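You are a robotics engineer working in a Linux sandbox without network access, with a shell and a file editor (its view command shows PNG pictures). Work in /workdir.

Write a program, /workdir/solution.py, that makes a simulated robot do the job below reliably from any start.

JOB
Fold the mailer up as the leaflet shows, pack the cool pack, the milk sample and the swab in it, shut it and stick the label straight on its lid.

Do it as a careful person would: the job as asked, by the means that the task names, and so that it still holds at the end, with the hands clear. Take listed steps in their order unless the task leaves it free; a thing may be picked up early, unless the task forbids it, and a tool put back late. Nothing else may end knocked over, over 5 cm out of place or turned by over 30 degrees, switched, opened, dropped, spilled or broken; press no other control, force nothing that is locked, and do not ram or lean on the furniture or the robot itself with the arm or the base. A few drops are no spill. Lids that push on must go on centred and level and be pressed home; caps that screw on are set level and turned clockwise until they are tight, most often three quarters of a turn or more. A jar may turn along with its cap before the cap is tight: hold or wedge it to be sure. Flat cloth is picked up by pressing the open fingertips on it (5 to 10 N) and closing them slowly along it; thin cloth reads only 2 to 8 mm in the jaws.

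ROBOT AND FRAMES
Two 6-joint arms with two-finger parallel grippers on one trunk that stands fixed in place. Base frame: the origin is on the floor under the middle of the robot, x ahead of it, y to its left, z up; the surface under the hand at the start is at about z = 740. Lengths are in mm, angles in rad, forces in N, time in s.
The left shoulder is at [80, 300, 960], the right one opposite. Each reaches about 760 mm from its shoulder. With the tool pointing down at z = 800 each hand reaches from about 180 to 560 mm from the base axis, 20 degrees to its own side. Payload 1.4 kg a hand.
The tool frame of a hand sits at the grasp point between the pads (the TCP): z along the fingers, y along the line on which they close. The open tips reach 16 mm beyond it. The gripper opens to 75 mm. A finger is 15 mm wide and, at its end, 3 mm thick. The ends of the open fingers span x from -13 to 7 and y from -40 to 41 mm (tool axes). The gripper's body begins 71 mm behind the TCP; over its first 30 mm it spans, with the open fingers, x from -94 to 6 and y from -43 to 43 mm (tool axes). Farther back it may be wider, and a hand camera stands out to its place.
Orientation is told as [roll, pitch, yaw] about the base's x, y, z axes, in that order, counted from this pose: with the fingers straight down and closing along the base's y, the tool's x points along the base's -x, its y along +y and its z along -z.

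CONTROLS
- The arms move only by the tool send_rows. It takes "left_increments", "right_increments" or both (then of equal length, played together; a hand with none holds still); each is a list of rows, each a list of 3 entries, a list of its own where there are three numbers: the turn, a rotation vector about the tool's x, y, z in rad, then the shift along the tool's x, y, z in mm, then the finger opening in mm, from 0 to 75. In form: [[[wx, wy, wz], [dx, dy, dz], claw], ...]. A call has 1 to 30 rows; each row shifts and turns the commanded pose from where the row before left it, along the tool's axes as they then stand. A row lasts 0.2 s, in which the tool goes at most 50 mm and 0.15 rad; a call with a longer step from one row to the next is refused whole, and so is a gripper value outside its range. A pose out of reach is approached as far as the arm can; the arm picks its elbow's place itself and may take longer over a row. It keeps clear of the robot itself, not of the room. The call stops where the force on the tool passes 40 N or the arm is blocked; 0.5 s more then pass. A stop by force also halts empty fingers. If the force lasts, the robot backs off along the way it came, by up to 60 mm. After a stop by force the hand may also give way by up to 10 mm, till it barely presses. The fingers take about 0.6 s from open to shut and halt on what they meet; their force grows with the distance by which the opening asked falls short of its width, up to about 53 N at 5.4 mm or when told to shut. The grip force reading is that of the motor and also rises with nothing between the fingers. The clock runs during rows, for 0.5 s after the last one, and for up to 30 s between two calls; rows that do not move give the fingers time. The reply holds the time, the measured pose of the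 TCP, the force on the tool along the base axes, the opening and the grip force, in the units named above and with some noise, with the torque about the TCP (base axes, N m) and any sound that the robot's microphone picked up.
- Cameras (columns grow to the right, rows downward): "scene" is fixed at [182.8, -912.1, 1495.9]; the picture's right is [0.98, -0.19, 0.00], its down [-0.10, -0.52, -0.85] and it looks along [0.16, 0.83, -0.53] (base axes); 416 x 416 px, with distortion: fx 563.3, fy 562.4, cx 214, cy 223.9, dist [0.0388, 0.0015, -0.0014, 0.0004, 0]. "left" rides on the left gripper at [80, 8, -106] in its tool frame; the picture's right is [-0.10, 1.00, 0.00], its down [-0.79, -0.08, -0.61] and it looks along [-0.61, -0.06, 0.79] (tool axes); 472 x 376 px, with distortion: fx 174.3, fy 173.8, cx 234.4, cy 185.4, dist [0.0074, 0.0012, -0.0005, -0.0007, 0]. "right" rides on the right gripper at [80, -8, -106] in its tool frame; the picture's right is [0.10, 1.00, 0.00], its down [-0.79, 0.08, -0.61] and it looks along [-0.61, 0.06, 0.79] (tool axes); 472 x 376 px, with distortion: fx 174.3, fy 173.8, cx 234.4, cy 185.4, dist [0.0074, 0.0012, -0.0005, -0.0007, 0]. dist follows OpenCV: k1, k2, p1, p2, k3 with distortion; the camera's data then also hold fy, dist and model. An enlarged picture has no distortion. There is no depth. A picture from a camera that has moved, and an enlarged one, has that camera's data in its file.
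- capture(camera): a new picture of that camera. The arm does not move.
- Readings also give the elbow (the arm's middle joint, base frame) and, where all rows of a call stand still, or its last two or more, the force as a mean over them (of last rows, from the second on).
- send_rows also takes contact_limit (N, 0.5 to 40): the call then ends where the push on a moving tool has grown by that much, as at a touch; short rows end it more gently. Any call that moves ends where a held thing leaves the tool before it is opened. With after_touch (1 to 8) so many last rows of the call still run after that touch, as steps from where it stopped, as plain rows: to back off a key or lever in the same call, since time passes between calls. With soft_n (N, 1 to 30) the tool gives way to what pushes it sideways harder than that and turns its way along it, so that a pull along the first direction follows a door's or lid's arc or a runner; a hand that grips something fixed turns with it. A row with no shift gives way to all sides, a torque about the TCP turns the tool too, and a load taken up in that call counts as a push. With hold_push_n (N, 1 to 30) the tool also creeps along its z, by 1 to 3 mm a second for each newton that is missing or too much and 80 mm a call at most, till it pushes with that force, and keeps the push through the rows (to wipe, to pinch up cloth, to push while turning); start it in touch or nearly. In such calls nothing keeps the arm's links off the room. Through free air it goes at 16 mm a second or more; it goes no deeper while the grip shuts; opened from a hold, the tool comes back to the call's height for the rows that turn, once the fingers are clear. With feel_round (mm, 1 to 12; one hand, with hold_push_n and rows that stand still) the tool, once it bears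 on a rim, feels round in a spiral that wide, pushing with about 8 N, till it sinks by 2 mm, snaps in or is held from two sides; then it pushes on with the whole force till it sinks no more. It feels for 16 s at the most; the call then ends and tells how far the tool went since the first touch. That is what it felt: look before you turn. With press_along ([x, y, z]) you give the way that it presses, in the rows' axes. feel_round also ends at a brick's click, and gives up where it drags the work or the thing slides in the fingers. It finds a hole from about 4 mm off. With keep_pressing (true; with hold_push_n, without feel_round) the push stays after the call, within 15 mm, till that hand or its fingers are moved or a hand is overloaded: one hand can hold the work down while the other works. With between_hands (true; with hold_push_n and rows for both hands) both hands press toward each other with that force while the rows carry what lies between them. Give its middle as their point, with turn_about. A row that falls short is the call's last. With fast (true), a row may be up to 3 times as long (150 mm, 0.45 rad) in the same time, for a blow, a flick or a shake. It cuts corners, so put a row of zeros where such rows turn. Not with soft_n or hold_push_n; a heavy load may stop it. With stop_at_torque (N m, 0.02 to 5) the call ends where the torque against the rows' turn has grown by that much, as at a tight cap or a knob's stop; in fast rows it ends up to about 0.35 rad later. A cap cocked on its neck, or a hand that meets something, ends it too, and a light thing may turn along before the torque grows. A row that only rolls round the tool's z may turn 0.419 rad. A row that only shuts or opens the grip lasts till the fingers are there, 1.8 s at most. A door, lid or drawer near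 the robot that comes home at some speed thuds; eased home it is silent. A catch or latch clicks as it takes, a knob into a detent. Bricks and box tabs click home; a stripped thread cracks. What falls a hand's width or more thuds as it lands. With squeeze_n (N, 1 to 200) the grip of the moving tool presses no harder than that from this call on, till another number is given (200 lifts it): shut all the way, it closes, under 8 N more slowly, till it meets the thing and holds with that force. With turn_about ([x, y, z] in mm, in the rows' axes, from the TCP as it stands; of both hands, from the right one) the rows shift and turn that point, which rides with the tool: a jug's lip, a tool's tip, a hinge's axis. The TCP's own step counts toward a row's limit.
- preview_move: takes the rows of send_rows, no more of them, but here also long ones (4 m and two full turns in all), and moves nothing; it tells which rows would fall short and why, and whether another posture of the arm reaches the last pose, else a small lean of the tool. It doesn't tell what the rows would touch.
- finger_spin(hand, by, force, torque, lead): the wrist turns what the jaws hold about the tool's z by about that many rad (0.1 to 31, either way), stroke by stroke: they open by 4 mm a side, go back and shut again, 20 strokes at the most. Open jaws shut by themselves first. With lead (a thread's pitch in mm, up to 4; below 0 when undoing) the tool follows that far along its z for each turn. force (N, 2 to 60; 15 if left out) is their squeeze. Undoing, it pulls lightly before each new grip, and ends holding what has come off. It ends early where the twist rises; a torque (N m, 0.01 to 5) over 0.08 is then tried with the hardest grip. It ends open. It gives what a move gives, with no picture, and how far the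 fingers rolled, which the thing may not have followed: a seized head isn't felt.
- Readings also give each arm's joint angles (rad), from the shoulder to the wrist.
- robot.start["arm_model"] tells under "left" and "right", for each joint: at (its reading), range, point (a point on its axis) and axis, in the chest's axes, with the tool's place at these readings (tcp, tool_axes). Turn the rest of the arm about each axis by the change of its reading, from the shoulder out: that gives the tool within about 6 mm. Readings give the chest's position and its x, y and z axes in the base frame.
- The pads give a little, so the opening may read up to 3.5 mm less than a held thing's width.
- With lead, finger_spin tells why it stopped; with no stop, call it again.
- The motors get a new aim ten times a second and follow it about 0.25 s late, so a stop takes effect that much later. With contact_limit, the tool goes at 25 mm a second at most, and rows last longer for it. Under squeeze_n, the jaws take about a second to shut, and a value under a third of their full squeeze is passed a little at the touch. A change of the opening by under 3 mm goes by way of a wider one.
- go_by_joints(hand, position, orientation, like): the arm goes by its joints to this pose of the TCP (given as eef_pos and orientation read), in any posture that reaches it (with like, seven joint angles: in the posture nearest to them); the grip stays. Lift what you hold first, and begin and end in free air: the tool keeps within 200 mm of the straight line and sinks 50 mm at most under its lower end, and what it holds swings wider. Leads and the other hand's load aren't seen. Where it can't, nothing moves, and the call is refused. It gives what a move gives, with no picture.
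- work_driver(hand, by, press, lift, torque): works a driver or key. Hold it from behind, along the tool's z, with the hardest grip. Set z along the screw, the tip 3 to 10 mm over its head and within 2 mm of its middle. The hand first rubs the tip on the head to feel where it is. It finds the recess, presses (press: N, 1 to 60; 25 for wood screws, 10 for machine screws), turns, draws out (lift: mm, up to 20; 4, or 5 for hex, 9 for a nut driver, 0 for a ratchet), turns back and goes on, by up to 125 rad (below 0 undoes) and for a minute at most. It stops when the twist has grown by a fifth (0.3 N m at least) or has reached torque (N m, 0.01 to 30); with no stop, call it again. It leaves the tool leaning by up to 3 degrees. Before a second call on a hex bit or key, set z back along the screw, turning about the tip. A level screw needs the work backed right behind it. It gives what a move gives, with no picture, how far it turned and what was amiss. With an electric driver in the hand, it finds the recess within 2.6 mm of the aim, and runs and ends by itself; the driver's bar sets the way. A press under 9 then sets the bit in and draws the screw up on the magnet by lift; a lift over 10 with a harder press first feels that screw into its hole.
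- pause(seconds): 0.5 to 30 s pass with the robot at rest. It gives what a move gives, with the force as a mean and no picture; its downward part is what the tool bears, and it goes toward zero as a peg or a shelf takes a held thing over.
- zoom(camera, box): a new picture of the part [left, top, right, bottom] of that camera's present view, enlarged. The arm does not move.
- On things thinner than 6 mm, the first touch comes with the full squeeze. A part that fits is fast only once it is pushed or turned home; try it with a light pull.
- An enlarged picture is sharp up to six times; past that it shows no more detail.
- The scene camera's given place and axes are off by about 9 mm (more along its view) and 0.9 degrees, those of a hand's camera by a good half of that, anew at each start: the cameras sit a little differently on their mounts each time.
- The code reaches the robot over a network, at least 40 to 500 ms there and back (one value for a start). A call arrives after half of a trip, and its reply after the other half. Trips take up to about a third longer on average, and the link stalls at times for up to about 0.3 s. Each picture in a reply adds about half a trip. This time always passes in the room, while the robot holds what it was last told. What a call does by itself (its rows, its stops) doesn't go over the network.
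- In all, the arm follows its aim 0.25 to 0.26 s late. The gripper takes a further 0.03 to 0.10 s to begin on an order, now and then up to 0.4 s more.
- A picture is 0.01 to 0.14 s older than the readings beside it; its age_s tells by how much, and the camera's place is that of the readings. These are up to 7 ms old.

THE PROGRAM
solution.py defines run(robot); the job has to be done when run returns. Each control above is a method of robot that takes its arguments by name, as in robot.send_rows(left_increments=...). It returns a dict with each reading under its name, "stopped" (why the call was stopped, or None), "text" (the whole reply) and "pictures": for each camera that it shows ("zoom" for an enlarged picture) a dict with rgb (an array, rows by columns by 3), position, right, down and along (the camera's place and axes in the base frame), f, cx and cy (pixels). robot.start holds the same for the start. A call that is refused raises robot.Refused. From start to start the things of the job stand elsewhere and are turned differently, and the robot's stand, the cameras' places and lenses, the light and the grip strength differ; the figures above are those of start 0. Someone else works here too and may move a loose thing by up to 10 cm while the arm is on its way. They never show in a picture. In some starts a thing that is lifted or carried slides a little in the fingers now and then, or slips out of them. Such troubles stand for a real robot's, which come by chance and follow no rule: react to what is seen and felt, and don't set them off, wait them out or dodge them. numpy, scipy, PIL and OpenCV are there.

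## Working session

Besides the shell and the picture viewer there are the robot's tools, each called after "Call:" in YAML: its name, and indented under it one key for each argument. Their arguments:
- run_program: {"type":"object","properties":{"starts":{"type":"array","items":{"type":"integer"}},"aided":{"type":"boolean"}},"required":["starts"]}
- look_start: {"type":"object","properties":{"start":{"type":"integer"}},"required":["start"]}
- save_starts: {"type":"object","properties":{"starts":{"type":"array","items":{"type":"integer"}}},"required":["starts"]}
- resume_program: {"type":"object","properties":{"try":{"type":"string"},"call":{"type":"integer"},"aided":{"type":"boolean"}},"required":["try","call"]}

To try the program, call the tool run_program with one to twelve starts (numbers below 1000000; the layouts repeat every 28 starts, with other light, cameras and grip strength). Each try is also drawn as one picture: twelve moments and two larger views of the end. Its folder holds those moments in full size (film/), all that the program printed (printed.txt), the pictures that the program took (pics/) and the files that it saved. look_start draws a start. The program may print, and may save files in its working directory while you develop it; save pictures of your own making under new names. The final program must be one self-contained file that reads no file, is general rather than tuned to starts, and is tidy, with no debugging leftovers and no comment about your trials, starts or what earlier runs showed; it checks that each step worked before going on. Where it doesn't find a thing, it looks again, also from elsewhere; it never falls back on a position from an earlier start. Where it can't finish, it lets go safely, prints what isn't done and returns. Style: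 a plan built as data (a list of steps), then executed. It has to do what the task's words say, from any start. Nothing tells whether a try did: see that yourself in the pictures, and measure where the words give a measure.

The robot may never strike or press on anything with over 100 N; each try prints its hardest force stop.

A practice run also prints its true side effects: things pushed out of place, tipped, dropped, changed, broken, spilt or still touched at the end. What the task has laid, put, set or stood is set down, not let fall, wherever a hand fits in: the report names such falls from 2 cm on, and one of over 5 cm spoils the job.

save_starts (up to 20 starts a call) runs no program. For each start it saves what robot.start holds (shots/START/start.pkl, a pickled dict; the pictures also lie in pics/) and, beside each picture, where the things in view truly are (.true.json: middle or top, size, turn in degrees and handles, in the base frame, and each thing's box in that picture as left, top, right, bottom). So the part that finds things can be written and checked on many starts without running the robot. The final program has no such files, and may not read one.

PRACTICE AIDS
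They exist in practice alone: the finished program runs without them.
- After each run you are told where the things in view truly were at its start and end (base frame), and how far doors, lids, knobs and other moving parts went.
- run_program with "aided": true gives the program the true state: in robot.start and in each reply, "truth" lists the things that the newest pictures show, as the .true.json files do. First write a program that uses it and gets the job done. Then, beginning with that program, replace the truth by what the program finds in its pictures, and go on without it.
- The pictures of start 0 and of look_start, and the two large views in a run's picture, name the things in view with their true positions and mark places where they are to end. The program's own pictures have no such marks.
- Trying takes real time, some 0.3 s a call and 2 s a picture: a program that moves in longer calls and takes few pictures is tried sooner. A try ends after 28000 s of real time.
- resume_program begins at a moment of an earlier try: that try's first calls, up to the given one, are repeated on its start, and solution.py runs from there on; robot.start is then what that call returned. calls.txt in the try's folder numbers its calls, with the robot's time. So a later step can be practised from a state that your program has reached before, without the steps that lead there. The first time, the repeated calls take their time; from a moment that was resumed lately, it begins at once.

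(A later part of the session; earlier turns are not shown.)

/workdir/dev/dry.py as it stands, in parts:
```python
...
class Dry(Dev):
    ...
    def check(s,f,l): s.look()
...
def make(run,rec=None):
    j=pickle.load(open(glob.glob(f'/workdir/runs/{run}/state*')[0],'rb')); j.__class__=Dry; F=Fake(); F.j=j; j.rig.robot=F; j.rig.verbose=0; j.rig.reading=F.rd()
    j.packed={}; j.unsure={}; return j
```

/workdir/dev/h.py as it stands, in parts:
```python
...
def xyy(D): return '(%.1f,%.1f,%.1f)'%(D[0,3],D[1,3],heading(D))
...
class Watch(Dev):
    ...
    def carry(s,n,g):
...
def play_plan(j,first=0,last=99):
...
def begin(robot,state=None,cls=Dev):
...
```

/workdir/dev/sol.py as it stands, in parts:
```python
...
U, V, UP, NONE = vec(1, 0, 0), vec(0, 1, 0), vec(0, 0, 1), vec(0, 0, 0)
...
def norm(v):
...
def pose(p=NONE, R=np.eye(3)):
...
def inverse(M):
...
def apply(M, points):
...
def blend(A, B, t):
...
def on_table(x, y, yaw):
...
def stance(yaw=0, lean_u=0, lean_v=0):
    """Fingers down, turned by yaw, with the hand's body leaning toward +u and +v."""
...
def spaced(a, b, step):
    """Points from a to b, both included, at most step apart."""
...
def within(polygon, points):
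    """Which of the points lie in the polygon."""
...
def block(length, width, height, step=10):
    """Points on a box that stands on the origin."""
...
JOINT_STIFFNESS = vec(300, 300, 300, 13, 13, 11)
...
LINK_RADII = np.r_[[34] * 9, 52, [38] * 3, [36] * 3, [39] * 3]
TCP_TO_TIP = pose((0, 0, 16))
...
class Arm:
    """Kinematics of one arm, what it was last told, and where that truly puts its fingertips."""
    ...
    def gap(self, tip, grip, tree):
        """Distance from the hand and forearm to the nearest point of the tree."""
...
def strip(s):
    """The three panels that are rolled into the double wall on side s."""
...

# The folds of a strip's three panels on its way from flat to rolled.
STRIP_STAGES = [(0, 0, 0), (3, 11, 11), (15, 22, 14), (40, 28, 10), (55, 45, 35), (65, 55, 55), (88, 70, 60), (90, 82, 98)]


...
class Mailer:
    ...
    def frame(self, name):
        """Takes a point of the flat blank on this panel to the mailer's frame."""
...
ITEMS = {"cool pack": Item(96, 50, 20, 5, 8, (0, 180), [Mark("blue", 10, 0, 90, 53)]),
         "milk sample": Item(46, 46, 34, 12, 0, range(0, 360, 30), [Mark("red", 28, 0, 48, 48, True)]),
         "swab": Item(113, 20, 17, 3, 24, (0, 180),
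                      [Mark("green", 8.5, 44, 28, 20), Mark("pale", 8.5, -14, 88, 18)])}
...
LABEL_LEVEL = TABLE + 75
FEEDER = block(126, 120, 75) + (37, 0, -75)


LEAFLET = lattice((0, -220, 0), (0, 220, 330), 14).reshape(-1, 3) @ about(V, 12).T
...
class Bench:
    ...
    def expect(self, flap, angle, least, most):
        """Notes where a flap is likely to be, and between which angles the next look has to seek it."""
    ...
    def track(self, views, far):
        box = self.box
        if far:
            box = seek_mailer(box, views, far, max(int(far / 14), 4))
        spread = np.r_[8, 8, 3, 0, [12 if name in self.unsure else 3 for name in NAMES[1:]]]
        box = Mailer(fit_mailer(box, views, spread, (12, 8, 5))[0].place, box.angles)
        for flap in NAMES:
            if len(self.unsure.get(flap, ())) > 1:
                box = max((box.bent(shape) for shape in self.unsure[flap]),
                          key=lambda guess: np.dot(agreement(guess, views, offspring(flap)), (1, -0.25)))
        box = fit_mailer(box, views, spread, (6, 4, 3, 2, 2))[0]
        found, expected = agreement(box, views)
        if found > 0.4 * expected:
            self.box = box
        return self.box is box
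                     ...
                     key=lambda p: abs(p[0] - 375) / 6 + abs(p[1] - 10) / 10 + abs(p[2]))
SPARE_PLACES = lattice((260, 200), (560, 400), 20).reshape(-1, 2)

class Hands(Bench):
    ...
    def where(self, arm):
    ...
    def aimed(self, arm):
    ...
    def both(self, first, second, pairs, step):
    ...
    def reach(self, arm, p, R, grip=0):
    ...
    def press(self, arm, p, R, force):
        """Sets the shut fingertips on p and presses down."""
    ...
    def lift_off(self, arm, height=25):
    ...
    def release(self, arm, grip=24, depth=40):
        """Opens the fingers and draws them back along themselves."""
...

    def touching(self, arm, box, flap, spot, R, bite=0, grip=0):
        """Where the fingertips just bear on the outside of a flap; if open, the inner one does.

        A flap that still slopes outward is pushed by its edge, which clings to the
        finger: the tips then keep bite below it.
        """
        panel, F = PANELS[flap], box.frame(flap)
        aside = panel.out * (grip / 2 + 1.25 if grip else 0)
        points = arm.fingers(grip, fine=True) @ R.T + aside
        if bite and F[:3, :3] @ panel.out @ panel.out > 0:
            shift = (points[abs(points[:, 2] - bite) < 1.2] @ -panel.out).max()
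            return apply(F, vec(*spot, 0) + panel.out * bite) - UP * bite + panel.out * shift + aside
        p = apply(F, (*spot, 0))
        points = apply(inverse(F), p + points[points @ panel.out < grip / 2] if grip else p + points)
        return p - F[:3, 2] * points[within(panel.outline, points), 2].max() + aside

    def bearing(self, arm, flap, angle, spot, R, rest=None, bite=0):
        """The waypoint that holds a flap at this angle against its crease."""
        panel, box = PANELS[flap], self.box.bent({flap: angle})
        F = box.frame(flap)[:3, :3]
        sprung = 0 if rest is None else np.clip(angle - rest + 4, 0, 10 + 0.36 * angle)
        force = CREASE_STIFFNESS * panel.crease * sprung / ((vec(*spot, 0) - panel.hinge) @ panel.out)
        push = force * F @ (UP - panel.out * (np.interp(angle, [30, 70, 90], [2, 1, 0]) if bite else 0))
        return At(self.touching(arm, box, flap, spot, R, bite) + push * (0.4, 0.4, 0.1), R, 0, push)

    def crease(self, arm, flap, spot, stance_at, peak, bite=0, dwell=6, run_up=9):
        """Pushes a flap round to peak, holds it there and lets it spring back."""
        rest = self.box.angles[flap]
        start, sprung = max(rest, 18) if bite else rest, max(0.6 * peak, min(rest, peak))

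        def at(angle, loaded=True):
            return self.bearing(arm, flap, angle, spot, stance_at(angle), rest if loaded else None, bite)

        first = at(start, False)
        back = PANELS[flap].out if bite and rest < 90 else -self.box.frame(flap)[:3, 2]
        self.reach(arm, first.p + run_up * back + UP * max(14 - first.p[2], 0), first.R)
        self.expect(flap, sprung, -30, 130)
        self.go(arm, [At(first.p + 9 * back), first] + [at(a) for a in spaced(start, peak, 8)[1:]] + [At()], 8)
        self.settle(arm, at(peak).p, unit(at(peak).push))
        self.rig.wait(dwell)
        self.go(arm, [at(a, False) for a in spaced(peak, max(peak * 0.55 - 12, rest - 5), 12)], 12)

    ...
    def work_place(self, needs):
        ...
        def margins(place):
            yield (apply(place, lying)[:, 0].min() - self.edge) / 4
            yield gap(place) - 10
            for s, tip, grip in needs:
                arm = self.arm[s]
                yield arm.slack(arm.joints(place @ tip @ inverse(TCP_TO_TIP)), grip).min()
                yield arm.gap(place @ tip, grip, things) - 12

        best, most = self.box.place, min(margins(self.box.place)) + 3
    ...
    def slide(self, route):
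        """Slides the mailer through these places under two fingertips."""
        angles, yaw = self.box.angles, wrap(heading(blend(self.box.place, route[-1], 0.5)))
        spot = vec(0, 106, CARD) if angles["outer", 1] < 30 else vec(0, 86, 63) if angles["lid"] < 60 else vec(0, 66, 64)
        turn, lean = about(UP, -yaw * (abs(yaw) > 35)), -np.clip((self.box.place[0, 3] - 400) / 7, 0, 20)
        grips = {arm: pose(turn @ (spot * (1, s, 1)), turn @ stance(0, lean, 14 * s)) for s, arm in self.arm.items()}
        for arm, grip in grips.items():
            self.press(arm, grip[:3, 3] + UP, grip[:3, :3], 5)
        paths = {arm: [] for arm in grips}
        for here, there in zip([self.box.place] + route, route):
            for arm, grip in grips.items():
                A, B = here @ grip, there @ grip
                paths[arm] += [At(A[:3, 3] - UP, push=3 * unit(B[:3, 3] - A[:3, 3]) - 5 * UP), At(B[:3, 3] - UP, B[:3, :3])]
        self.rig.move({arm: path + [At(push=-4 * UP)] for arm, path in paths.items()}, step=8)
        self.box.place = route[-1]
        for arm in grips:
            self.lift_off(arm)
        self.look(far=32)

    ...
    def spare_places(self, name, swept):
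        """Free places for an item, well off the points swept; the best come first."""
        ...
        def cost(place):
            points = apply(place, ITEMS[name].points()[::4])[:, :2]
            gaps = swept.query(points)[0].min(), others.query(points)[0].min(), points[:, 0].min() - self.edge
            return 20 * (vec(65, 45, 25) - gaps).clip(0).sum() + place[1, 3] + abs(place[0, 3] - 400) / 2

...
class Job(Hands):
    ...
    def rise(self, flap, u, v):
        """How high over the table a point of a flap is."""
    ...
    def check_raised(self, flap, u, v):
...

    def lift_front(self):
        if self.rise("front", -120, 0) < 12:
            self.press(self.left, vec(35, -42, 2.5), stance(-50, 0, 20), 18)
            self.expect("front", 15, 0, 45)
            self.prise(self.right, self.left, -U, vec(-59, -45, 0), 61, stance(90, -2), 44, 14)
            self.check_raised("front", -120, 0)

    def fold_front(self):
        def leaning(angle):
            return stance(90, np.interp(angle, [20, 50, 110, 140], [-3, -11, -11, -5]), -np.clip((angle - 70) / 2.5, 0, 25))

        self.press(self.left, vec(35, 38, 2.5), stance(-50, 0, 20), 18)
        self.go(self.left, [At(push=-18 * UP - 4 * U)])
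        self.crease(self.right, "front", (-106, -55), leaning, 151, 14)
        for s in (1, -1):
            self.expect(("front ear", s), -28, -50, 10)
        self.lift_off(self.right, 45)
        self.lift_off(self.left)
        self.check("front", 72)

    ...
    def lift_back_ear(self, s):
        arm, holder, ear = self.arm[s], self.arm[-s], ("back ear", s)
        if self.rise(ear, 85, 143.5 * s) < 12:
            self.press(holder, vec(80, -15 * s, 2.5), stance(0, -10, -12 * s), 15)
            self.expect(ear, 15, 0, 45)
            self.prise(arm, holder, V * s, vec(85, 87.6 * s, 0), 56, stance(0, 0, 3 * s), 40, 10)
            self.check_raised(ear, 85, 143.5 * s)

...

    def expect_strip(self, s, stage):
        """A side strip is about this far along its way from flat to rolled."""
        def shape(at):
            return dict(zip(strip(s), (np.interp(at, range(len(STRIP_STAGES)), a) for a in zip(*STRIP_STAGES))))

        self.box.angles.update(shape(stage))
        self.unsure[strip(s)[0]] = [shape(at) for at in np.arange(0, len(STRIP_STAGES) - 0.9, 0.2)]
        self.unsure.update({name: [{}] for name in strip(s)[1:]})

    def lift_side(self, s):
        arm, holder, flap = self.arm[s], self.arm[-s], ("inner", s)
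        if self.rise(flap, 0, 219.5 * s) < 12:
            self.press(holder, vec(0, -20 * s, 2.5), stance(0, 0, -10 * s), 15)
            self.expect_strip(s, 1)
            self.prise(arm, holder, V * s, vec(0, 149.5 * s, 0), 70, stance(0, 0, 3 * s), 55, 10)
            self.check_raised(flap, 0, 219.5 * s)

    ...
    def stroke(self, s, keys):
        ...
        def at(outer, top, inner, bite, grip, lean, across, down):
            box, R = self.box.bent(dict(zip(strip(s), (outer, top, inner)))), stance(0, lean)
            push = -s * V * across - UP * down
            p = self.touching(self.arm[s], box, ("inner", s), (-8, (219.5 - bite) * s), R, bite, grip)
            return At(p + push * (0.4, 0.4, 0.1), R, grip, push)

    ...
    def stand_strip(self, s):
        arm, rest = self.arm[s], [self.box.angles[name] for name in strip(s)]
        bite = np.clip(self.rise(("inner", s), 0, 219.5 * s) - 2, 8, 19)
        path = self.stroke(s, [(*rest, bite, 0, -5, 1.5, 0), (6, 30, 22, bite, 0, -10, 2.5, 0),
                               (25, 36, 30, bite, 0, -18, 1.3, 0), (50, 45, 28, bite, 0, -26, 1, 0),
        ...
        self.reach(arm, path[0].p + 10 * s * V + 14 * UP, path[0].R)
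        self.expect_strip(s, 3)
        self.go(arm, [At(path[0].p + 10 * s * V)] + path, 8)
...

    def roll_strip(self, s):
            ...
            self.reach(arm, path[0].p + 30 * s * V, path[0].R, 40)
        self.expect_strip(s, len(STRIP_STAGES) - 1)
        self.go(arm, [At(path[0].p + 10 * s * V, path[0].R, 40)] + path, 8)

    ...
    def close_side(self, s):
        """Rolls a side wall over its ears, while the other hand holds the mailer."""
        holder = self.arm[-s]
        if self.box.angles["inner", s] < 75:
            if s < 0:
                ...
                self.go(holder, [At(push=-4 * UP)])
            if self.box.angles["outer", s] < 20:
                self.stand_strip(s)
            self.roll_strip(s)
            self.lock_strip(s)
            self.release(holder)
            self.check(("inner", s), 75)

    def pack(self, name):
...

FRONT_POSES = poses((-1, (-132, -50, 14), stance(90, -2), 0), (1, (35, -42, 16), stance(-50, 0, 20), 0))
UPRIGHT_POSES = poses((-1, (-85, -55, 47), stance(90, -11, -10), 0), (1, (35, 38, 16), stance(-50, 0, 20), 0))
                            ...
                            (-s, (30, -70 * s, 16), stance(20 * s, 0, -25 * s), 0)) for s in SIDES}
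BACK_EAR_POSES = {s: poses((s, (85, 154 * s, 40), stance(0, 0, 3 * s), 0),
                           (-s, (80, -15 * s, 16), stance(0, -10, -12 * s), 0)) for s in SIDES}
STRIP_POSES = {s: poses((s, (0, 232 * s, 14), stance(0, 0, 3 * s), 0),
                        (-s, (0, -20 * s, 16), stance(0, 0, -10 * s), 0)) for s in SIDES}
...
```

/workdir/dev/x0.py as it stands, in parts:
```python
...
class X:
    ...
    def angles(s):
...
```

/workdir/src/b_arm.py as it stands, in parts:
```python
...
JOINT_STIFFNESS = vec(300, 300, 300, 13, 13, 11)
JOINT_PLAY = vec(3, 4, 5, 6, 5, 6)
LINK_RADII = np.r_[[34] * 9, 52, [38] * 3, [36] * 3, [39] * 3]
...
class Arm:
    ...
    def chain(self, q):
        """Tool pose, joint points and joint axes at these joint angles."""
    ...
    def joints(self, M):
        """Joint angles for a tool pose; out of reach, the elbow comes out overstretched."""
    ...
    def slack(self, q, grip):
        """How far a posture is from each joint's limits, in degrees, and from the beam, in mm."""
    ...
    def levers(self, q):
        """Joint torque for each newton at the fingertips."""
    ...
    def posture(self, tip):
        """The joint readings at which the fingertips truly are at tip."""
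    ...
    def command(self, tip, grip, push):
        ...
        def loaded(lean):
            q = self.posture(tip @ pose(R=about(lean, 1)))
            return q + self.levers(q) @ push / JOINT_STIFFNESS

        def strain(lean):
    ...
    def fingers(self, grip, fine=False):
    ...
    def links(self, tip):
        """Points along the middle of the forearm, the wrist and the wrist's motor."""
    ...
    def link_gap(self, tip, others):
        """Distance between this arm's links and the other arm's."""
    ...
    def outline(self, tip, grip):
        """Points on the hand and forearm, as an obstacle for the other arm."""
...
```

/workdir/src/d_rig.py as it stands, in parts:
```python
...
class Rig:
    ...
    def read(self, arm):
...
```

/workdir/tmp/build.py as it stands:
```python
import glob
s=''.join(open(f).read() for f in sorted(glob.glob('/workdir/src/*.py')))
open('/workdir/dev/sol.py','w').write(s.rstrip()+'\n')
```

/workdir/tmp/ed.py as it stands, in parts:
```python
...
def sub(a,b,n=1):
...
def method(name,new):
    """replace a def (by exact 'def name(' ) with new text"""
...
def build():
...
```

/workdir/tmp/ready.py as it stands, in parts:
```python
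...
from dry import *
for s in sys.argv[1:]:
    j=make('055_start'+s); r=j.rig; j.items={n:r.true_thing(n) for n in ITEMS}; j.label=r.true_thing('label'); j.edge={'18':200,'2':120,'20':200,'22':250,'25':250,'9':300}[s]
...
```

View /workdir/runs/057_start19/film.png

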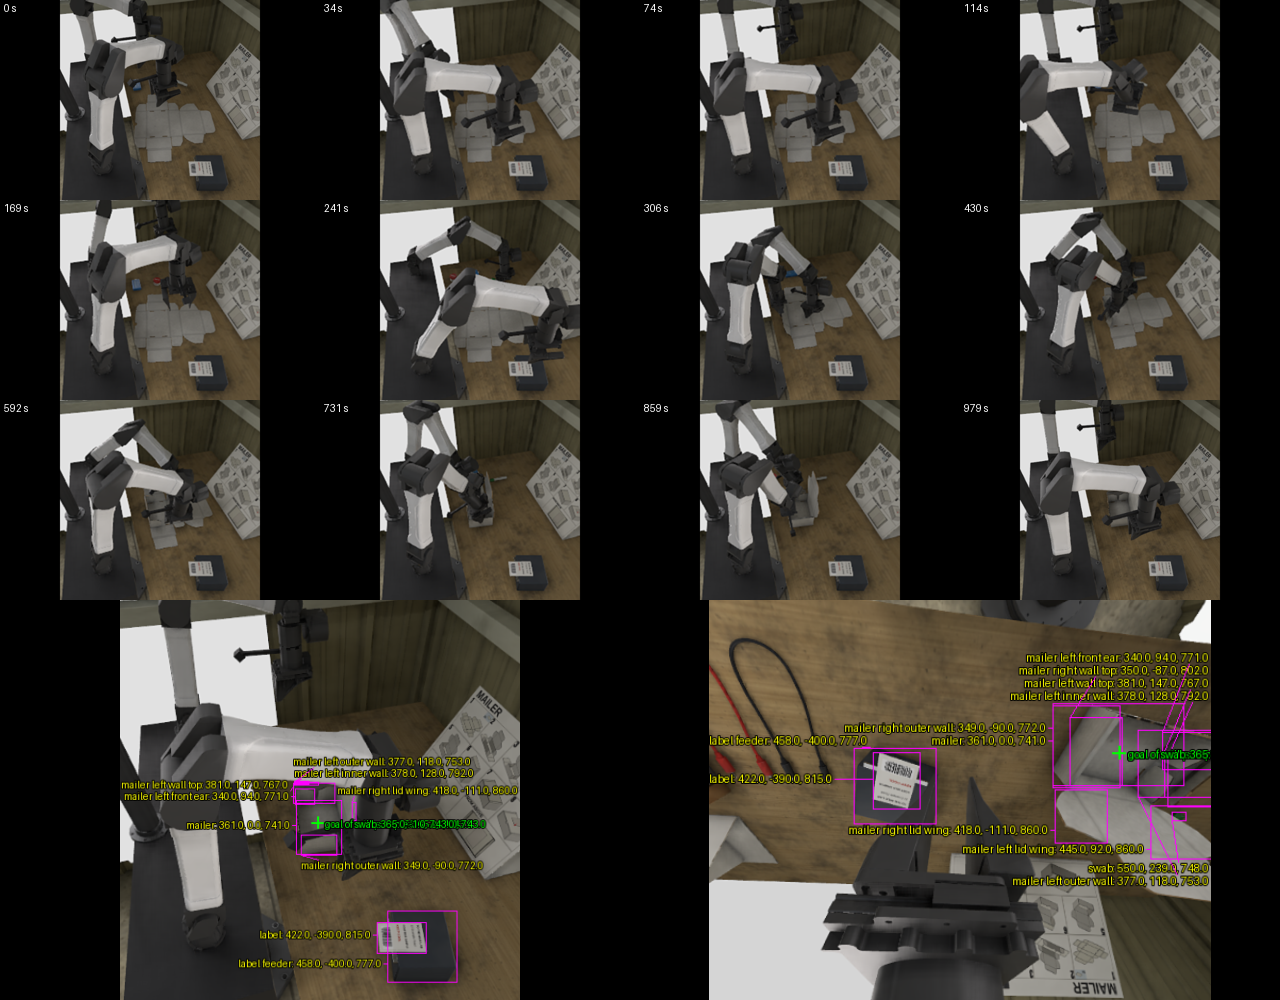

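```bash
cd /workdir; awk '/## 13 raise/,/## 464/' runs/057_start19/log.txt | cut -c1-150; grep -l click runs/05[01]*/log.txt runs/04*/log.txt | tail -3; grep -h -B7 -A2 click $(grep -l click runs/04*/log.txt runs/05[01]*/log.txt | tail -2) | cut -c1-150 | head -60
```

```text
## 13 raise the back wall and roll the right side over its ears @ 423
426 pinch r[96 -89 38]e[-0 -2 1]g2.0 | 
427 swing_back r[58 -90 52]e[-1 -2 -0]g2.0 | back=46
430 pinch l[61 88 55]e[2 0 3]g1.8 | 
431 release r[30 -91 90]e[1 -3 1]g24.0 | 
432 swing_back l[24 87 40]e[2 -0 3]g1.8 | back=91
433 raise_back l[27 98 39]e[3 1 2]d22g1.8 | t1 M(3,-2,1) lbe=75
## 436 look (-0.3,1.3,0.2) drift3 back=91 | err front-7 
440 stand_strip r[-7 -59 91]e[1 -1 0] | M(-2,1,-2) ro=82 rt=56 ri=12 lbe=77
442 stand_strip r[-8 -159 96]e[-0 -3 -0] | t1 M(-2,1,-2) ro=43 rt=30 ri=4
444 roll_strip r[-10 -81 21]e[-2 1 4]d12g23.9 | M(-3,2,-3) ro=90 rt=98 ri=62
 !! ['heard: click, click', 'stopped in row 3 (right hand): the held thing left the tool; the commanded pose is now the measured one']
446 lock_strip r[-13 -88 11]e[-5 -2 -3]g17.8 | t1 M(-2,3,-3) rt=80 ri=99
447 lock_strip r[-12 -87 9]e[-4 0 -3]g13.0 | t1 M(-2,3,-3) 
 !! ['stopped in row 3 (right hand): the held thing left the tool; the commanded pose is now the measured one']
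 !! ['stopped in row 1 (right hand): the held thing left the tool; the commanded pose is now the measured one']
450 lock_strip r[-13 -86 8]e[-5 2 -3]g9.6 | t1 M(-1,3,-3) rt=83
451 lock_strip r[-13 -86 7]e[-5 1 -2]g13.6 | M(-0,3,-2) ri=96
452 lock_strip r[-10 -85 76]e[-2 1 0]g22.5 | t1 M(-1,3,-2) 
453 lock_strip r[-10 -85 68]e[-2 0 1]g2.9 | t1 M(-1,3,-2) 
454 lock_strip r[-11 -88 62]e[-3 -3 0]d24g2.9 | M(-1,3,-2) rt=90 ri=89
455 lift_off r[-8 -86 86]e[-0 -1 -1]g3.0 | M(-1,3,-2) rt=92 ri=88
456 release l[-3 103 76]e[0 -0 -1]g23.9 | M(-1,3,-2) lfe=83
459 travel l[-1 185 151]e[-1 -0 1]g23.9 | M(-1,3,-2) back=84
## 464 look (0.0,1.0,-0.1) drift3 ro=90 rt=92 ri=88 | err rfe-5 rt-26 ri-29 FIX
runs/040_start22/log.txt
171 lock_side r[-10 -83 19]e[-2 2 5]F[7 -1 -18]g19.5 | M[-1 2]y-1 ri=89 rfe=90 rt=78
 !! ['heard: click, click', 'stopped in row 3 (right hand): the held thing left the tool; the commanded pose is now the measured one']
173 lock_side r[-13 -87 9]e[-5 1 -3]F[-0 -1 -0]g13.4 | M[-2 3]y-1 rfe=90 ri=98 rt=81 rbe=90
 !! ['stopped in row 3 (right hand): the held thing left the tool; the commanded pose is now the measured one']
--
193 wait 
194 stand_strip l[-9 156 91]e[-1 -1 -2]F[-1 0 5] | li=5 lt=27 lo=48 lfe=86
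===== 194 t=413
196 roll_side l[-18 84 13]e[-10 2 -4]F[2 1 -7]g21.6 | lfe=90 li=88 lo=89 lt=80
197 lock_side l[-18 85 12]e[-10 -0 -2]F[4 1 -9]g18.4 | li=98 lo=90 lt=73
 !! ['stopped in row 3 (left hand): the held thing left the tool; the commanded pose is now the measured one']
199 lock_side l[-16 90 8]e[-8 2 -4]F[0 0 0]g13.4 | lo=90 li=100 lt=80
 !! ['heard: click, click']
200 lock_side l[-15 90 7]e[-7 2 -4]F[1 0 -1]g10.1 | lo=90
201 lock_side l[-15 90 6]e[-7 2 -3]F[1 -0 -1]g13.9 | lo=90
```

```bash
cd /workdir; cat > tmp/t1.py <<'E'
import sys; sys.path.insert(0,'/workdir/dev')
from h import *
L,R=Arm('left'),Arm('right')
def g(P,a,b,ga=0,gb=0):
    A,B=P@pose(*a),P@pose(*b); d=np.linalg.norm(R.links(A)[:,None]-L.links(B),axis=2)-LINK_RADII-LINK_RADII[:,None]
    return '%.0f%s h%.0f %.0f'%(d.min(),tuple(map(int,np.unravel_index(d.argmin(),d.shape))),R.gap(A,ga,cKDTree(L.outline(B,gb))),L.gap(B,gb,cKDTree(R.outline(A,ga))))
old=((35,-42,0),stance(-50,0,20))
for P in [(361,14,0),(449,24,-3),(370,135,15),(390,15,0),(321,15,0)]:
    P=on_table(*P); print(xyy(P),[g(P,((u,-45,z),stance(90,-2)),old) for u,z in((-128,14),(-131,44),(-131,69))])
    print('   new',[g(P,((u,-45,z),stance(90,-8)),((20,5,0),stance(-45,8,20)),74) for u,z in((-91,14),(-64,44),(-91,69))])
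E
python tmp/t1.py; grep -h 'would meet' runs/057*/log.txt | cut -c1-60,95-160 | sort | uniq -c | sort -rn | head -3;  grep -h ' pv' runs/057_start{19,25,5}/log.txt | cut -c1-150 | sed 's/[0-9]\+/N/g' | sort | uniq -c | sort -rn | head -5
```

```text
(361.0,14.0,0.0) ['45(9, 4) h37 37', '38(9, 3) h40 40', '26(15, 4) h34 34']
   new ['65(15, 5) h32 32', '24(15, 5) h15 15', '28(15, 4) h35 35']
(449.0,24.0,-3.0) ['5(9, 3) h12 12', '-14(15, 3) h-9 -9', '-34(15, 3) h-16 -16']
   new ['18(15, 4) h25 25', '-14(15, 4) h3 3', '-15(15, 3) h-11 -11']
(370.0,135.0,15.0) ['55(9, 4) h37 37', '47(9, 3) h40 40', '38(9, 3) h40 40']
   new ['65(15, 9) h32 32', '28(15, 6) h15 15', '35(15, 5) h40 40']
(390.0,15.0,0.0) ['36(9, 4) h37 37', '30(9, 3) h36 36', '12(15, 3) h19 19']
   new ['54(15, 5) h32 32', '14(15, 5) h15 15', '17(15, 4) h26 26']
(321.0,15.0,0.0) ['56(9, 4) h37 37', '50(9, 4) h40 40', '44(9, 3) h40 40']
   new ['75(9, 5) h32 32', '36(15, 6) h15 15', '45(15, 4) h40 40']
      4  pv right hand would fall short: row 18, 19 (row 18: the army 13.0 mm and 0.0 rad; no clear posture reaches the last pose from
      4  pv right hand would fall short: row 16, 17 (row 16: the army 13.0 mm and 0.0 rad; no clear posture reaches the last pose from
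      3  pv right hand would fall short: row 9, 10 (row 9: the arm wby 11.0 mm and 0.0 rad; no clear posture reaches the last pose fro
      6  pv right hand would fall short: row N, N (row N: the arm would meet the robot's body; short by N.N mm and N.N rad; no clear posture reaches the las
      4  pv right hand would fall short: row N, N, N, N (row N: the arm would meet the robot's body; short by N.N mm and N.N rad; no clear posture reaches t
      4  pv right hand would fall short: row N, N, N (row N: the arm would meet the robot's body; short by N.N mm and N.N rad; no clear posture reaches the 
      3  pv right hand would fall short: row N, N, N, N, N, N, N, N, N, N (row N: the arm would meet the robot's body; short by N.N mm and N.N rad; ano
      2  pv right hand would fall short: row N, N, N, N, N, N, N, N, N (row N: the arm would meet the robot's body; short by N.N mm and N.N rad; anot
```

```bash
cd /workdir; cat > tmp/t1.py <<'E'
import sys,itertools; sys.path.insert(0,'/workdir/dev')
from h import *
L,R=Arm('left'),Arm('right')
def cmd(a,M,g,f):
    q=a.posture(M); q=q+a.levers(q)@f/JOINT_STIFFNESS; return a.chain(q)[0]@TCP_TO_TIP,a.slack(q,g).min()
def g(P,a,fa,b,fb):
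    (A,sa),(B,sb)=cmd(R,P@pose(*a),74,P[:3,:3]@fa),cmd(L,P@pose(*b),0,P[:3,:3]@fb)
    return R.link_gap(A,L.links(B)),R.gap(A,74,cKDTree(L.outline(B,0))),sa,sb
out=[]
for rv,rl,hu,hv,hy,lu,lv in itertools.product((-45,-60),(0,-12),(15,35),(0,20),(-80,-45,-10),(0,15),(20,35)):
    res=[]
    for P in [(321,15,0),(370,15,0),(440,15,0),(370,60,15)]:
        P=on_table(*P)
        res.append(np.min([g(P,((u,rv,z),stance(90,-8,rl)),f*U,((hu,hv,0),stance(hy,lu,lv)),-.6*f*U-15*UP) for u,z,f in((-88,0,8),(-72,38,4),(-88,55,0))],0))
    res=np.array(res); out.append((min(res[:,0].min()-25,res[:,1].min()-12,res[:,2:].min()*2),(rv,rl,hu,hv,hy,lu,lv),res.min(0)))
out.sort(key=lambda x:-x[0])
for o in out[:12]: print('%.0f'%o[0],*o[1:])
for o in [o for o in out if o[1][0]==-45 and o[1][3]==0][:4]: print('%.0f'%o[0],*o[1:])
E
python tmp/t1.py
```

```text
-6 (-60, -12, 15, 0, -45, 0, 35) [34.9 15.5 -3.1 54. ]
-6 (-60, -12, 15, 0, -45, 15, 35) [60.5 32.7 -3.1 26.2]
-6 (-60, -12, 15, 0, -10, 0, 35) [58.7 25.4 -3.1 43.5]
-6 (-60, -12, 15, 0, -10, 15, 35) [78.3 40.  -3.1 23. ]
-6 (-60, -12, 15, 20, -80, 15, 20) [29.1  8.4 -3.1 18.5]
-6 (-60, -12, 15, 20, -80, 15, 35) [56.4  8.8 -3.1 34.1]
-6 (-60, -12, 15, 20, -45, 0, 35) [50.2 24.7 -3.1 53. ]
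-6 (-60, -12, 15, 20, -45, 15, 20) [44.2 25.9 -3.1  2.1]
-6 (-60, -12, 15, 20, -45, 15, 35) [75.9 40.  -3.1 30. ]
-6 (-60, -12, 15, 20, -10, 0, 20) [41.5 14.8 -3.1 41.6]
-6 (-60, -12, 15, 20, -10, 0, 35) [73.7 37.4 -3.1 43.7]
-6 (-60, -12, 15, 20, -10, 15, 20) [65.3 31.3 -3.1 -1.6]
-6 (-45, -12, 15, 0, -45, 0, 35) [23.3  8.9 -3.2 54. ]
-6 (-45, -12, 15, 0, -45, 15, 35) [46.1 25.2 -3.2 26.2]
-6 (-45, -12, 15, 0, -10, 0, 35) [47.6 16.5 -3.2 43.5]
-6 (-45, -12, 15, 0, -10, 15, 35) [64.2 29.1 -3.2 23. ]
```

```bash
cd /workdir; cat > tmp/e.py <<'E'
from ed import *
sub('''            return q + self.levers(q) @ push / JOINT_STIFFNESS
''','''            give = self.levers(q) @ push / JOINT_STIFFNESS
            return q + give * MOST_GIVE / max(1000 * norm(give @ self.levers(q)), MOST_GIVE)
''')
sub('''JOINT_PLAY = ''','''MOST_GIVE = 42   # an arm that trails its command by much more counts as blocked
JOINT_PLAY = ''')
sub('''FEEDER = block(126, 120, 75) + (37, 0, -75)

''','''FEEDER = np.vstack([block(126, 120, 75) + (37, 0, -75), block(100, 70, 4)])
''')
method('poses','''
def together(*entries):
    """Poses that the hands take at one time: (side, fingertips' place, stance, opening), in the mailer's frame."""
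    return [[(side, pose(p, R), grip) for side, p, R, grip in entries]]


def poses(*entries):
    """Poses that the hands take one after the other."""
    return [together(entry)[0] for entry in entries]
''')
sub('''            for s, tip, grip in needs:
                arm = self.arm[s]
                yield arm.slack(arm.joints(place @ tip @ inverse(TCP_TO_TIP)), grip).min()
                yield arm.gap(place @ tip, grip, things) - 12
''','''            for moment in needs:
                links = None
                for s, tip, grip in moment:
                    arm, tip = self.arm[s], place @ tip
                    yield arm.slack(arm.joints(tip @ inverse(TCP_TO_TIP)), grip).min()
                    yield arm.gap(tip, grip, things) - 12
                    if links is not None:
                        yield (arm.link_gap(tip, links) - LINK_GAP) / 2
                    links = arm.links(tip)
''')
method('prise','''
    def prise(self, arm, holder, out, hinge, reach, R, grip, top):
        """Lifts an edge off the table: the outer finger's pad thrusts against it and rises with it.

        A lift that slips still leaves the edge a little higher, for a deeper bite at the next.
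        """
        weight = holder.push @ self.box.place[:3, :3]
        hinge = hinge - R[:, 1] * np.sign(R[:, 1] @ out) * grip / 2
        edge = hinge + out * reach

        def at(z):
            force = np.interp(z / reach, [0.3, 0.75], [thrust, 3.5])
            p = hinge + out * (np.sqrt(reach ** 2 - z ** 2) - 0.45 * force) + UP * z
            down = max(force * (z / reach - 0.2), 0) if z else 4.5
            return At(p, push=-out * force - UP * down), At(push=weight + 0.6 * force * out)

        self.reach(arm, edge + 7 * out + 14 * UP, R, grip)
        for thrust in (7, 7, 10, 10):
            self.go(arm, [At(edge + 7 * out + UP), At(edge + 6 * out, push=-6 * UP),
                          At(edge, push=-2 * out - 4.5 * UP)], 5)
            self.both(arm, holder, [at(z) for z in (0, 0, *np.arange(0.5, 6, 0.7), 8, 11, 14, 14, 14)], 8)
            if held := (self.where(arm)[:3, 3] - at(14)[0].p) @ out > -7:
                self.both(arm, holder, [at(z) for z in spaced(14, top, 3.5)] + [(At(), At())] * 4, 8)
            p = self.aimed(arm)[:3, 3]
            self.both(arm, holder, [(At(p + 8 * out, push=NONE), At(push=weight)),
                                    (At(vec(*(edge + 9 * out)[:2], p[2])), At())], 8)
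            if held:
                break
        self.lift_off(holder)
        self.lift_off(arm, 30)
''')
method('touching','''
    def touching(self, arm, box, flap, spot, R, bite=0, grip=0, finger=OUTER):
        """Where the fingertips just bear on the outside of a flap; if they are open, one of them does.

        A flap that still slopes outward is pushed by its edge, which clings to the
        finger: the tips then keep bite below it.
        """
        panel, F = PANELS[flap], box.frame(flap)
        side = finger * np.sign(R[:, 1] @ panel.out)
        points = (arm.FINGERS[side, True] if grip else arm.fingers(0, fine=True)) @ R.T
        aside = -side * R[:, 1] * grip / 2
        if bite and F[:3, :3] @ panel.out @ panel.out > 0:
            shift = (points[abs(points[:, 2] - bite) < 1.2] @ -panel.out).max()
            return apply(F, vec(*spot, 0) + panel.out * bite) - UP * bite + panel.out * shift + aside
        p = apply(F, (*spot, 0))
        points = apply(inverse(F), p + points)
        return p - F[:3, 2] * points[within(panel.outline, points), 2].max() + aside
''')
sub('''SPARE_PLACES = ''','''OUTER, INNER = 1, -1
SPARE_PLACES = ''')
sub("(219.5 - bite) * s), R, bite, grip)","(219.5 - bite) * s), R, bite, grip, INNER)")
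sub("def bearing(self, arm, flap, angle, spot, R, rest=None, bite=0):","def bearing(self, arm, flap, angle, spot, R, grip, rest, bite):")
sub("spot, R, bite) + push * (0.4, 0.4, 0.1), R, 0, push)","spot, R, bite, grip) + push * (0.4, 0.4, 0.1), R, grip, push)")
sub("dwell=6, run_up=9):","dwell=6, run_up=9, grip_at=lambda angle: 0):")
sub("stance_at(angle), rest if loaded","stance_at(angle), grip_at(angle), rest if loaded")
sub("max(14 - first.p[2], 0), first.R)","max(14 - first.p[2], 0), first.R, first.grip)")
method('lift_front','''
    def lift_front(self):
        if self.rise("front", -120, 0) < 12:
            self.press(self.left, vec(15, 5, 2.5), stance(-25, 10, 33), 15)
            self.expect("front", 15, 0, 45)
            self.prise(self.right, self.left, -U, vec(-59, -55, 0), 61, stance(90, -8, -8), 72, 44)
            self.check_raised("front", -120, 0)
''')
sub("[-3, -11, -11, -5]","[-8, -11, -11, -5]")
sub('''        self.crease(self.right, "front", (-106, -55), leaning, 151, 14)''','''        self.crease(self.right, "front", (-106, -55), leaning, 151, 14,
                    grip_at=lambda angle: np.interp(angle, [35, 85], [72, 26]))''')
sub("vec(85, 87.6 * s, 0), 56, stance(0, 0, 3 * s), 40, 10)","vec(85, 87.6 * s, 0), 56, stance(0, 0, 10 * s), 44, 40)")
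sub("vec(0, 149.5 * s, 0), 70, stance(0, 0, 3 * s), 55, 10)","vec(0, 149.5 * s, 0), 70, stance(0, 0, 8 * s), 56, 55)")
sub('''FRONT_POSES = poses((-1, (-132, -50, 14), stance(90, -2), 0), (1, (35, -42, 16), stance(-50, 0, 20), 0))''',
'''FRONT_POSES = together((-1, (-94, -55, 44), stance(90, -8, -8), 72), (1, (15, 5, 2), stance(-25, 10, 33), 0))''')
sub('''{s: poses((s, (85, 154 * s, 40), stance(0, 0, 3 * s), 0),
                           (-s, (80, -15 * s, 16), stance(0, -10, -12 * s), 0))''','''{s: poses((s, (85, 154 * s, 14), stance(0, -5, 4 * s), 0),
                           (-s, (80, -15 * s, 16), stance(0, -10, -12 * s), 0))''')
sub("(s, (0, 232 * s, 14), stance(0, 0, 3 * s), 0)","(s, (0, 201 * s, 14), stance(0, 0, 8 * s), 56)")
# strips
sub('''# The folds of a strip's three panels on its way from flat to rolled.
STRIP_STAGES = [(0, 0, 0), (3, 11, 11), (15, 22, 14), (40, 28, 10), (55, 45, 35), (65, 55, 55), (88, 70, 60), (90, 82, 98)]
''','''# The folds in which a strip's three panels stay by themselves.
STRIP_LIFTED = [(0, top, top / 5) for top in range(0, 25, 4)]
STRIP_SPRUNG = [(outer, *curl) for outer in range(5, 66, 5) for curl in ((15, 3), (30, 5), (42, 35), (50, 62))]
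STRIP_LOCKED = (90, 90, 90)
''')
method('expect_strip','''
    def expect_strip(self, s, likely, others):
        """Notes the shape that a side's strip is likely to have, and those it may have instead."""
        self.box.angles.update(zip(strip(s), likely))
        self.unsure.update({name: [] for name in strip(s)})
        self.unsure["outer", s] = [dict(zip(strip(s), shape)) for shape in [likely] + others]
''')
sub("if len(self.unsure.get(flap, ())) > 1:","if self.unsure.get(flap):")
sub("self.expect_strip(s, 1)","self.expect_strip(s, (0, 14, 3), STRIP_LIFTED)")
sub("self.expect_strip(s, 3)","self.expect_strip(s, (44, 31, 5), STRIP_LIFTED + STRIP_SPRUNG)")
sub("self.expect_strip(s, len(STRIP_STAGES) - 1)","self.expect_strip(s, STRIP_LOCKED, STRIP_SPRUNG)")
method('lock_strip','''
    def lock_strip(self, s, clicks):
        """Wipes down the double wall while pinching it, till its tabs click; then presses them home."""
        arm = self.arm[s]
        for lean, tightest, force in [(5, 9, 6), (8, 7, 10), (3, 5, 14), (8, 9, 4), (5, 5, 10)]:
            if self.rig.clicks < clicks:
                self.go(arm, [At(vec(-8, 86.5 * s, 26), stance(0, -32, -lean * s), 21, NONE)], 8)
                self.go(arm, [At(vec(-8, 87 * s, 23), push=-force * UP), At(vec(-8, 87 * s, 12), grip=tightest), At(), At(),
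                              At(vec(-8, 87 * s, 7), grip=15), At()], 1.2)
        self.go(arm, [At(vec(-8, 87 * s, 16), stance(0, -32), 22, NONE), At(vec(-8, 86 * s, 76))], 12)
        self.go(arm, [At(grip=3), At(), At(vec(-8, 85.5 * s, 67))], 5)
        self.go(arm, [At(vec(-8, 85.5 * s, 62), push=-16 * UP), At(), At()], 5)
        self.lift_off(arm)
''')
sub('''        holder = self.arm[-s]
        if self.box.angles["inner", s] < 75:''','''        holder, clicks = self.arm[-s], self.rig.clicks + 2
        if self.box.angles["outer", s] < 78:''')
sub('''            if self.box.angles["outer", s] < 20:
                self.stand_strip(s)
            self.roll_strip(s)
            self.lock_strip(s)
            self.release(holder)
            self.check(("inner", s), 75)
''','''            if self.box.angles["outer", s] < 20 and self.box.angles["inner", s] < 25:
                self.stand_strip(s)
            self.roll_strip(s)
            self.lock_strip(s, clicks)
            self.release(holder)
            self.check(("outer", s), 78)
        self.box.angles.update(zip(strip(s), STRIP_LOCKED))
''')
# slide
sub('''        paths = {arm: [] for arm in grips}
        for here, there in zip([self.box.place] + route, route):''','''        paths, places = {arm: [] for arm in grips}, [self.box.place] + route
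        places[-1] = blend(places[-2], places[-1], 1 + SLIDE_LOSS)
        for here, there in zip(places, places[1:]):''')
sub("OUTER, INNER = 1, -1\n","OUTER, INNER = 1, -1\nSLIDE_LOSS = 0.14   # the share of its way by which the mailer lags behind the fingers\n")
sub("return 20 * (vec(65, 45, 25) - gaps).clip(0).sum() +","return (vec(65, 45, 25) - gaps).clip(0) @ (20, 100, 50) +")
build()
E
cd tmp && python e.py; cd ..; sed -i "s/for s in sys.argv\[1:\]:/for s in sys.argv[1:]:/" tmp/ready.py; python - <<'E'
import re
s=open('/workdir/dev/dry.py').read()
s=s.replace("j.packed={};","j.left.astray=j.right.astray=False; j.packed={};")
open('/workdir/dev/dry.py','w').write(s)
E
(python tmp/ready.py 22 9 & python tmp/ready.py 20 25; wait) 2>&1 | cut -c1-600
```

```text
== 22 (347.2,-41.7,3.2)   carry cool pack (560.0,260.0,180.0)   carry swab (540.0,340.0,180.0)   slide (390.0,15.0,0.0)   carry cool pack (394.0,-12.0,180.0)   carry milk sample (392.0,49.0,-90.0)   carry swab (390.0,-2.0,135.0)
 cpu 42

== 9 (460.0,7.4,-34.2)   carry milk sample (360.0,320.0,0.0)   carry swab (560.0,280.0,0.0)   slide (440.0,15.0,0.0)   carry swab (560.0,280.0,0.0)   carry swab (560.0,280.0,0.0)   carry swab (560.0,280.0,0.0)   carry swab (560.0,280.0,0.0)   carry swab (560.0,280.0,0.0)   carry swab (560.0,280.0,0.0)   carry swab (560.0,280.0,0.0)   carry swab (560.0,280.0,0.0)   carry swab (560.0,280.0,0.0)   carry swab (560.0,280.0,0.0)   carry swab (560.0,280.0,0.0)   carry swab (560.0,280.0,0.0)   slide (380.0,15.0,0.0)   carry cool pack (384.0,-12.0,180.0)   carry milk sample (382.0,49.0,0.0)   carry swa
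 cpu 68

== 20 (315.7,-101.5,-0.6)   carry cool pack (560.0,240.0,0.0)   carry milk sample (400.0,340.0,0.0)   carry swab (540.0,320.0,180.0)   slide (370.0,15.0,0.0)   carry cool pack (374.0,-12.0,0.0)   carry milk sample (372.0,49.0,0.0)   carry swab (370.0,-2.0,135.0)
 cpu 43

== 25 (437.9,76.4,-23.3)   carry cool pack (560.0,380.0,0.0)   slide (390.0,15.0,0.0)   slide (370.0,45.0,0.0)   slide (340.0,15.0,0.0)   carry cool pack (344.0,-12.0,0.0)   carry milk sample (342.0,49.0,150.0)   carry swab (340.0,-2.0,-45.0)
 cpu 90
```

```bash
cd /workdir; cat > tmp/e.py <<'E'
from ed import *
method('clear_away','''
    def clear_away(self, places):
        """Sets aside the items that would be in the way of the mailer at any of these places."""
        footprint = self.box.footprint(70)
        swept = np.vstack([apply(place, footprint) for place in places])

        def gap(name, place):
            return cKDTree(swept[:, :2]).query(apply(place, ITEMS[name].points())[:, :2])[0].min()

        for name, place in list(self.items.items()):
            if gap(name, place) < 35:
                if better := [spare for spare in self.spare_places(name, swept) if gap(name, spare) > gap(name, place) + 15]:
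                    self.carry(name, better)
''')
build()
E
cd tmp && python e.py; cd ..; cat > dev/full.py <<'E'
import sys; sys.path.insert(0,'/workdir/dev')
from h import *
@guarded
def run(robot):
    play_plan(begin(robot,cls=Watch))
E
cp dev/full.py solution.py
```

```text
(no output)
```

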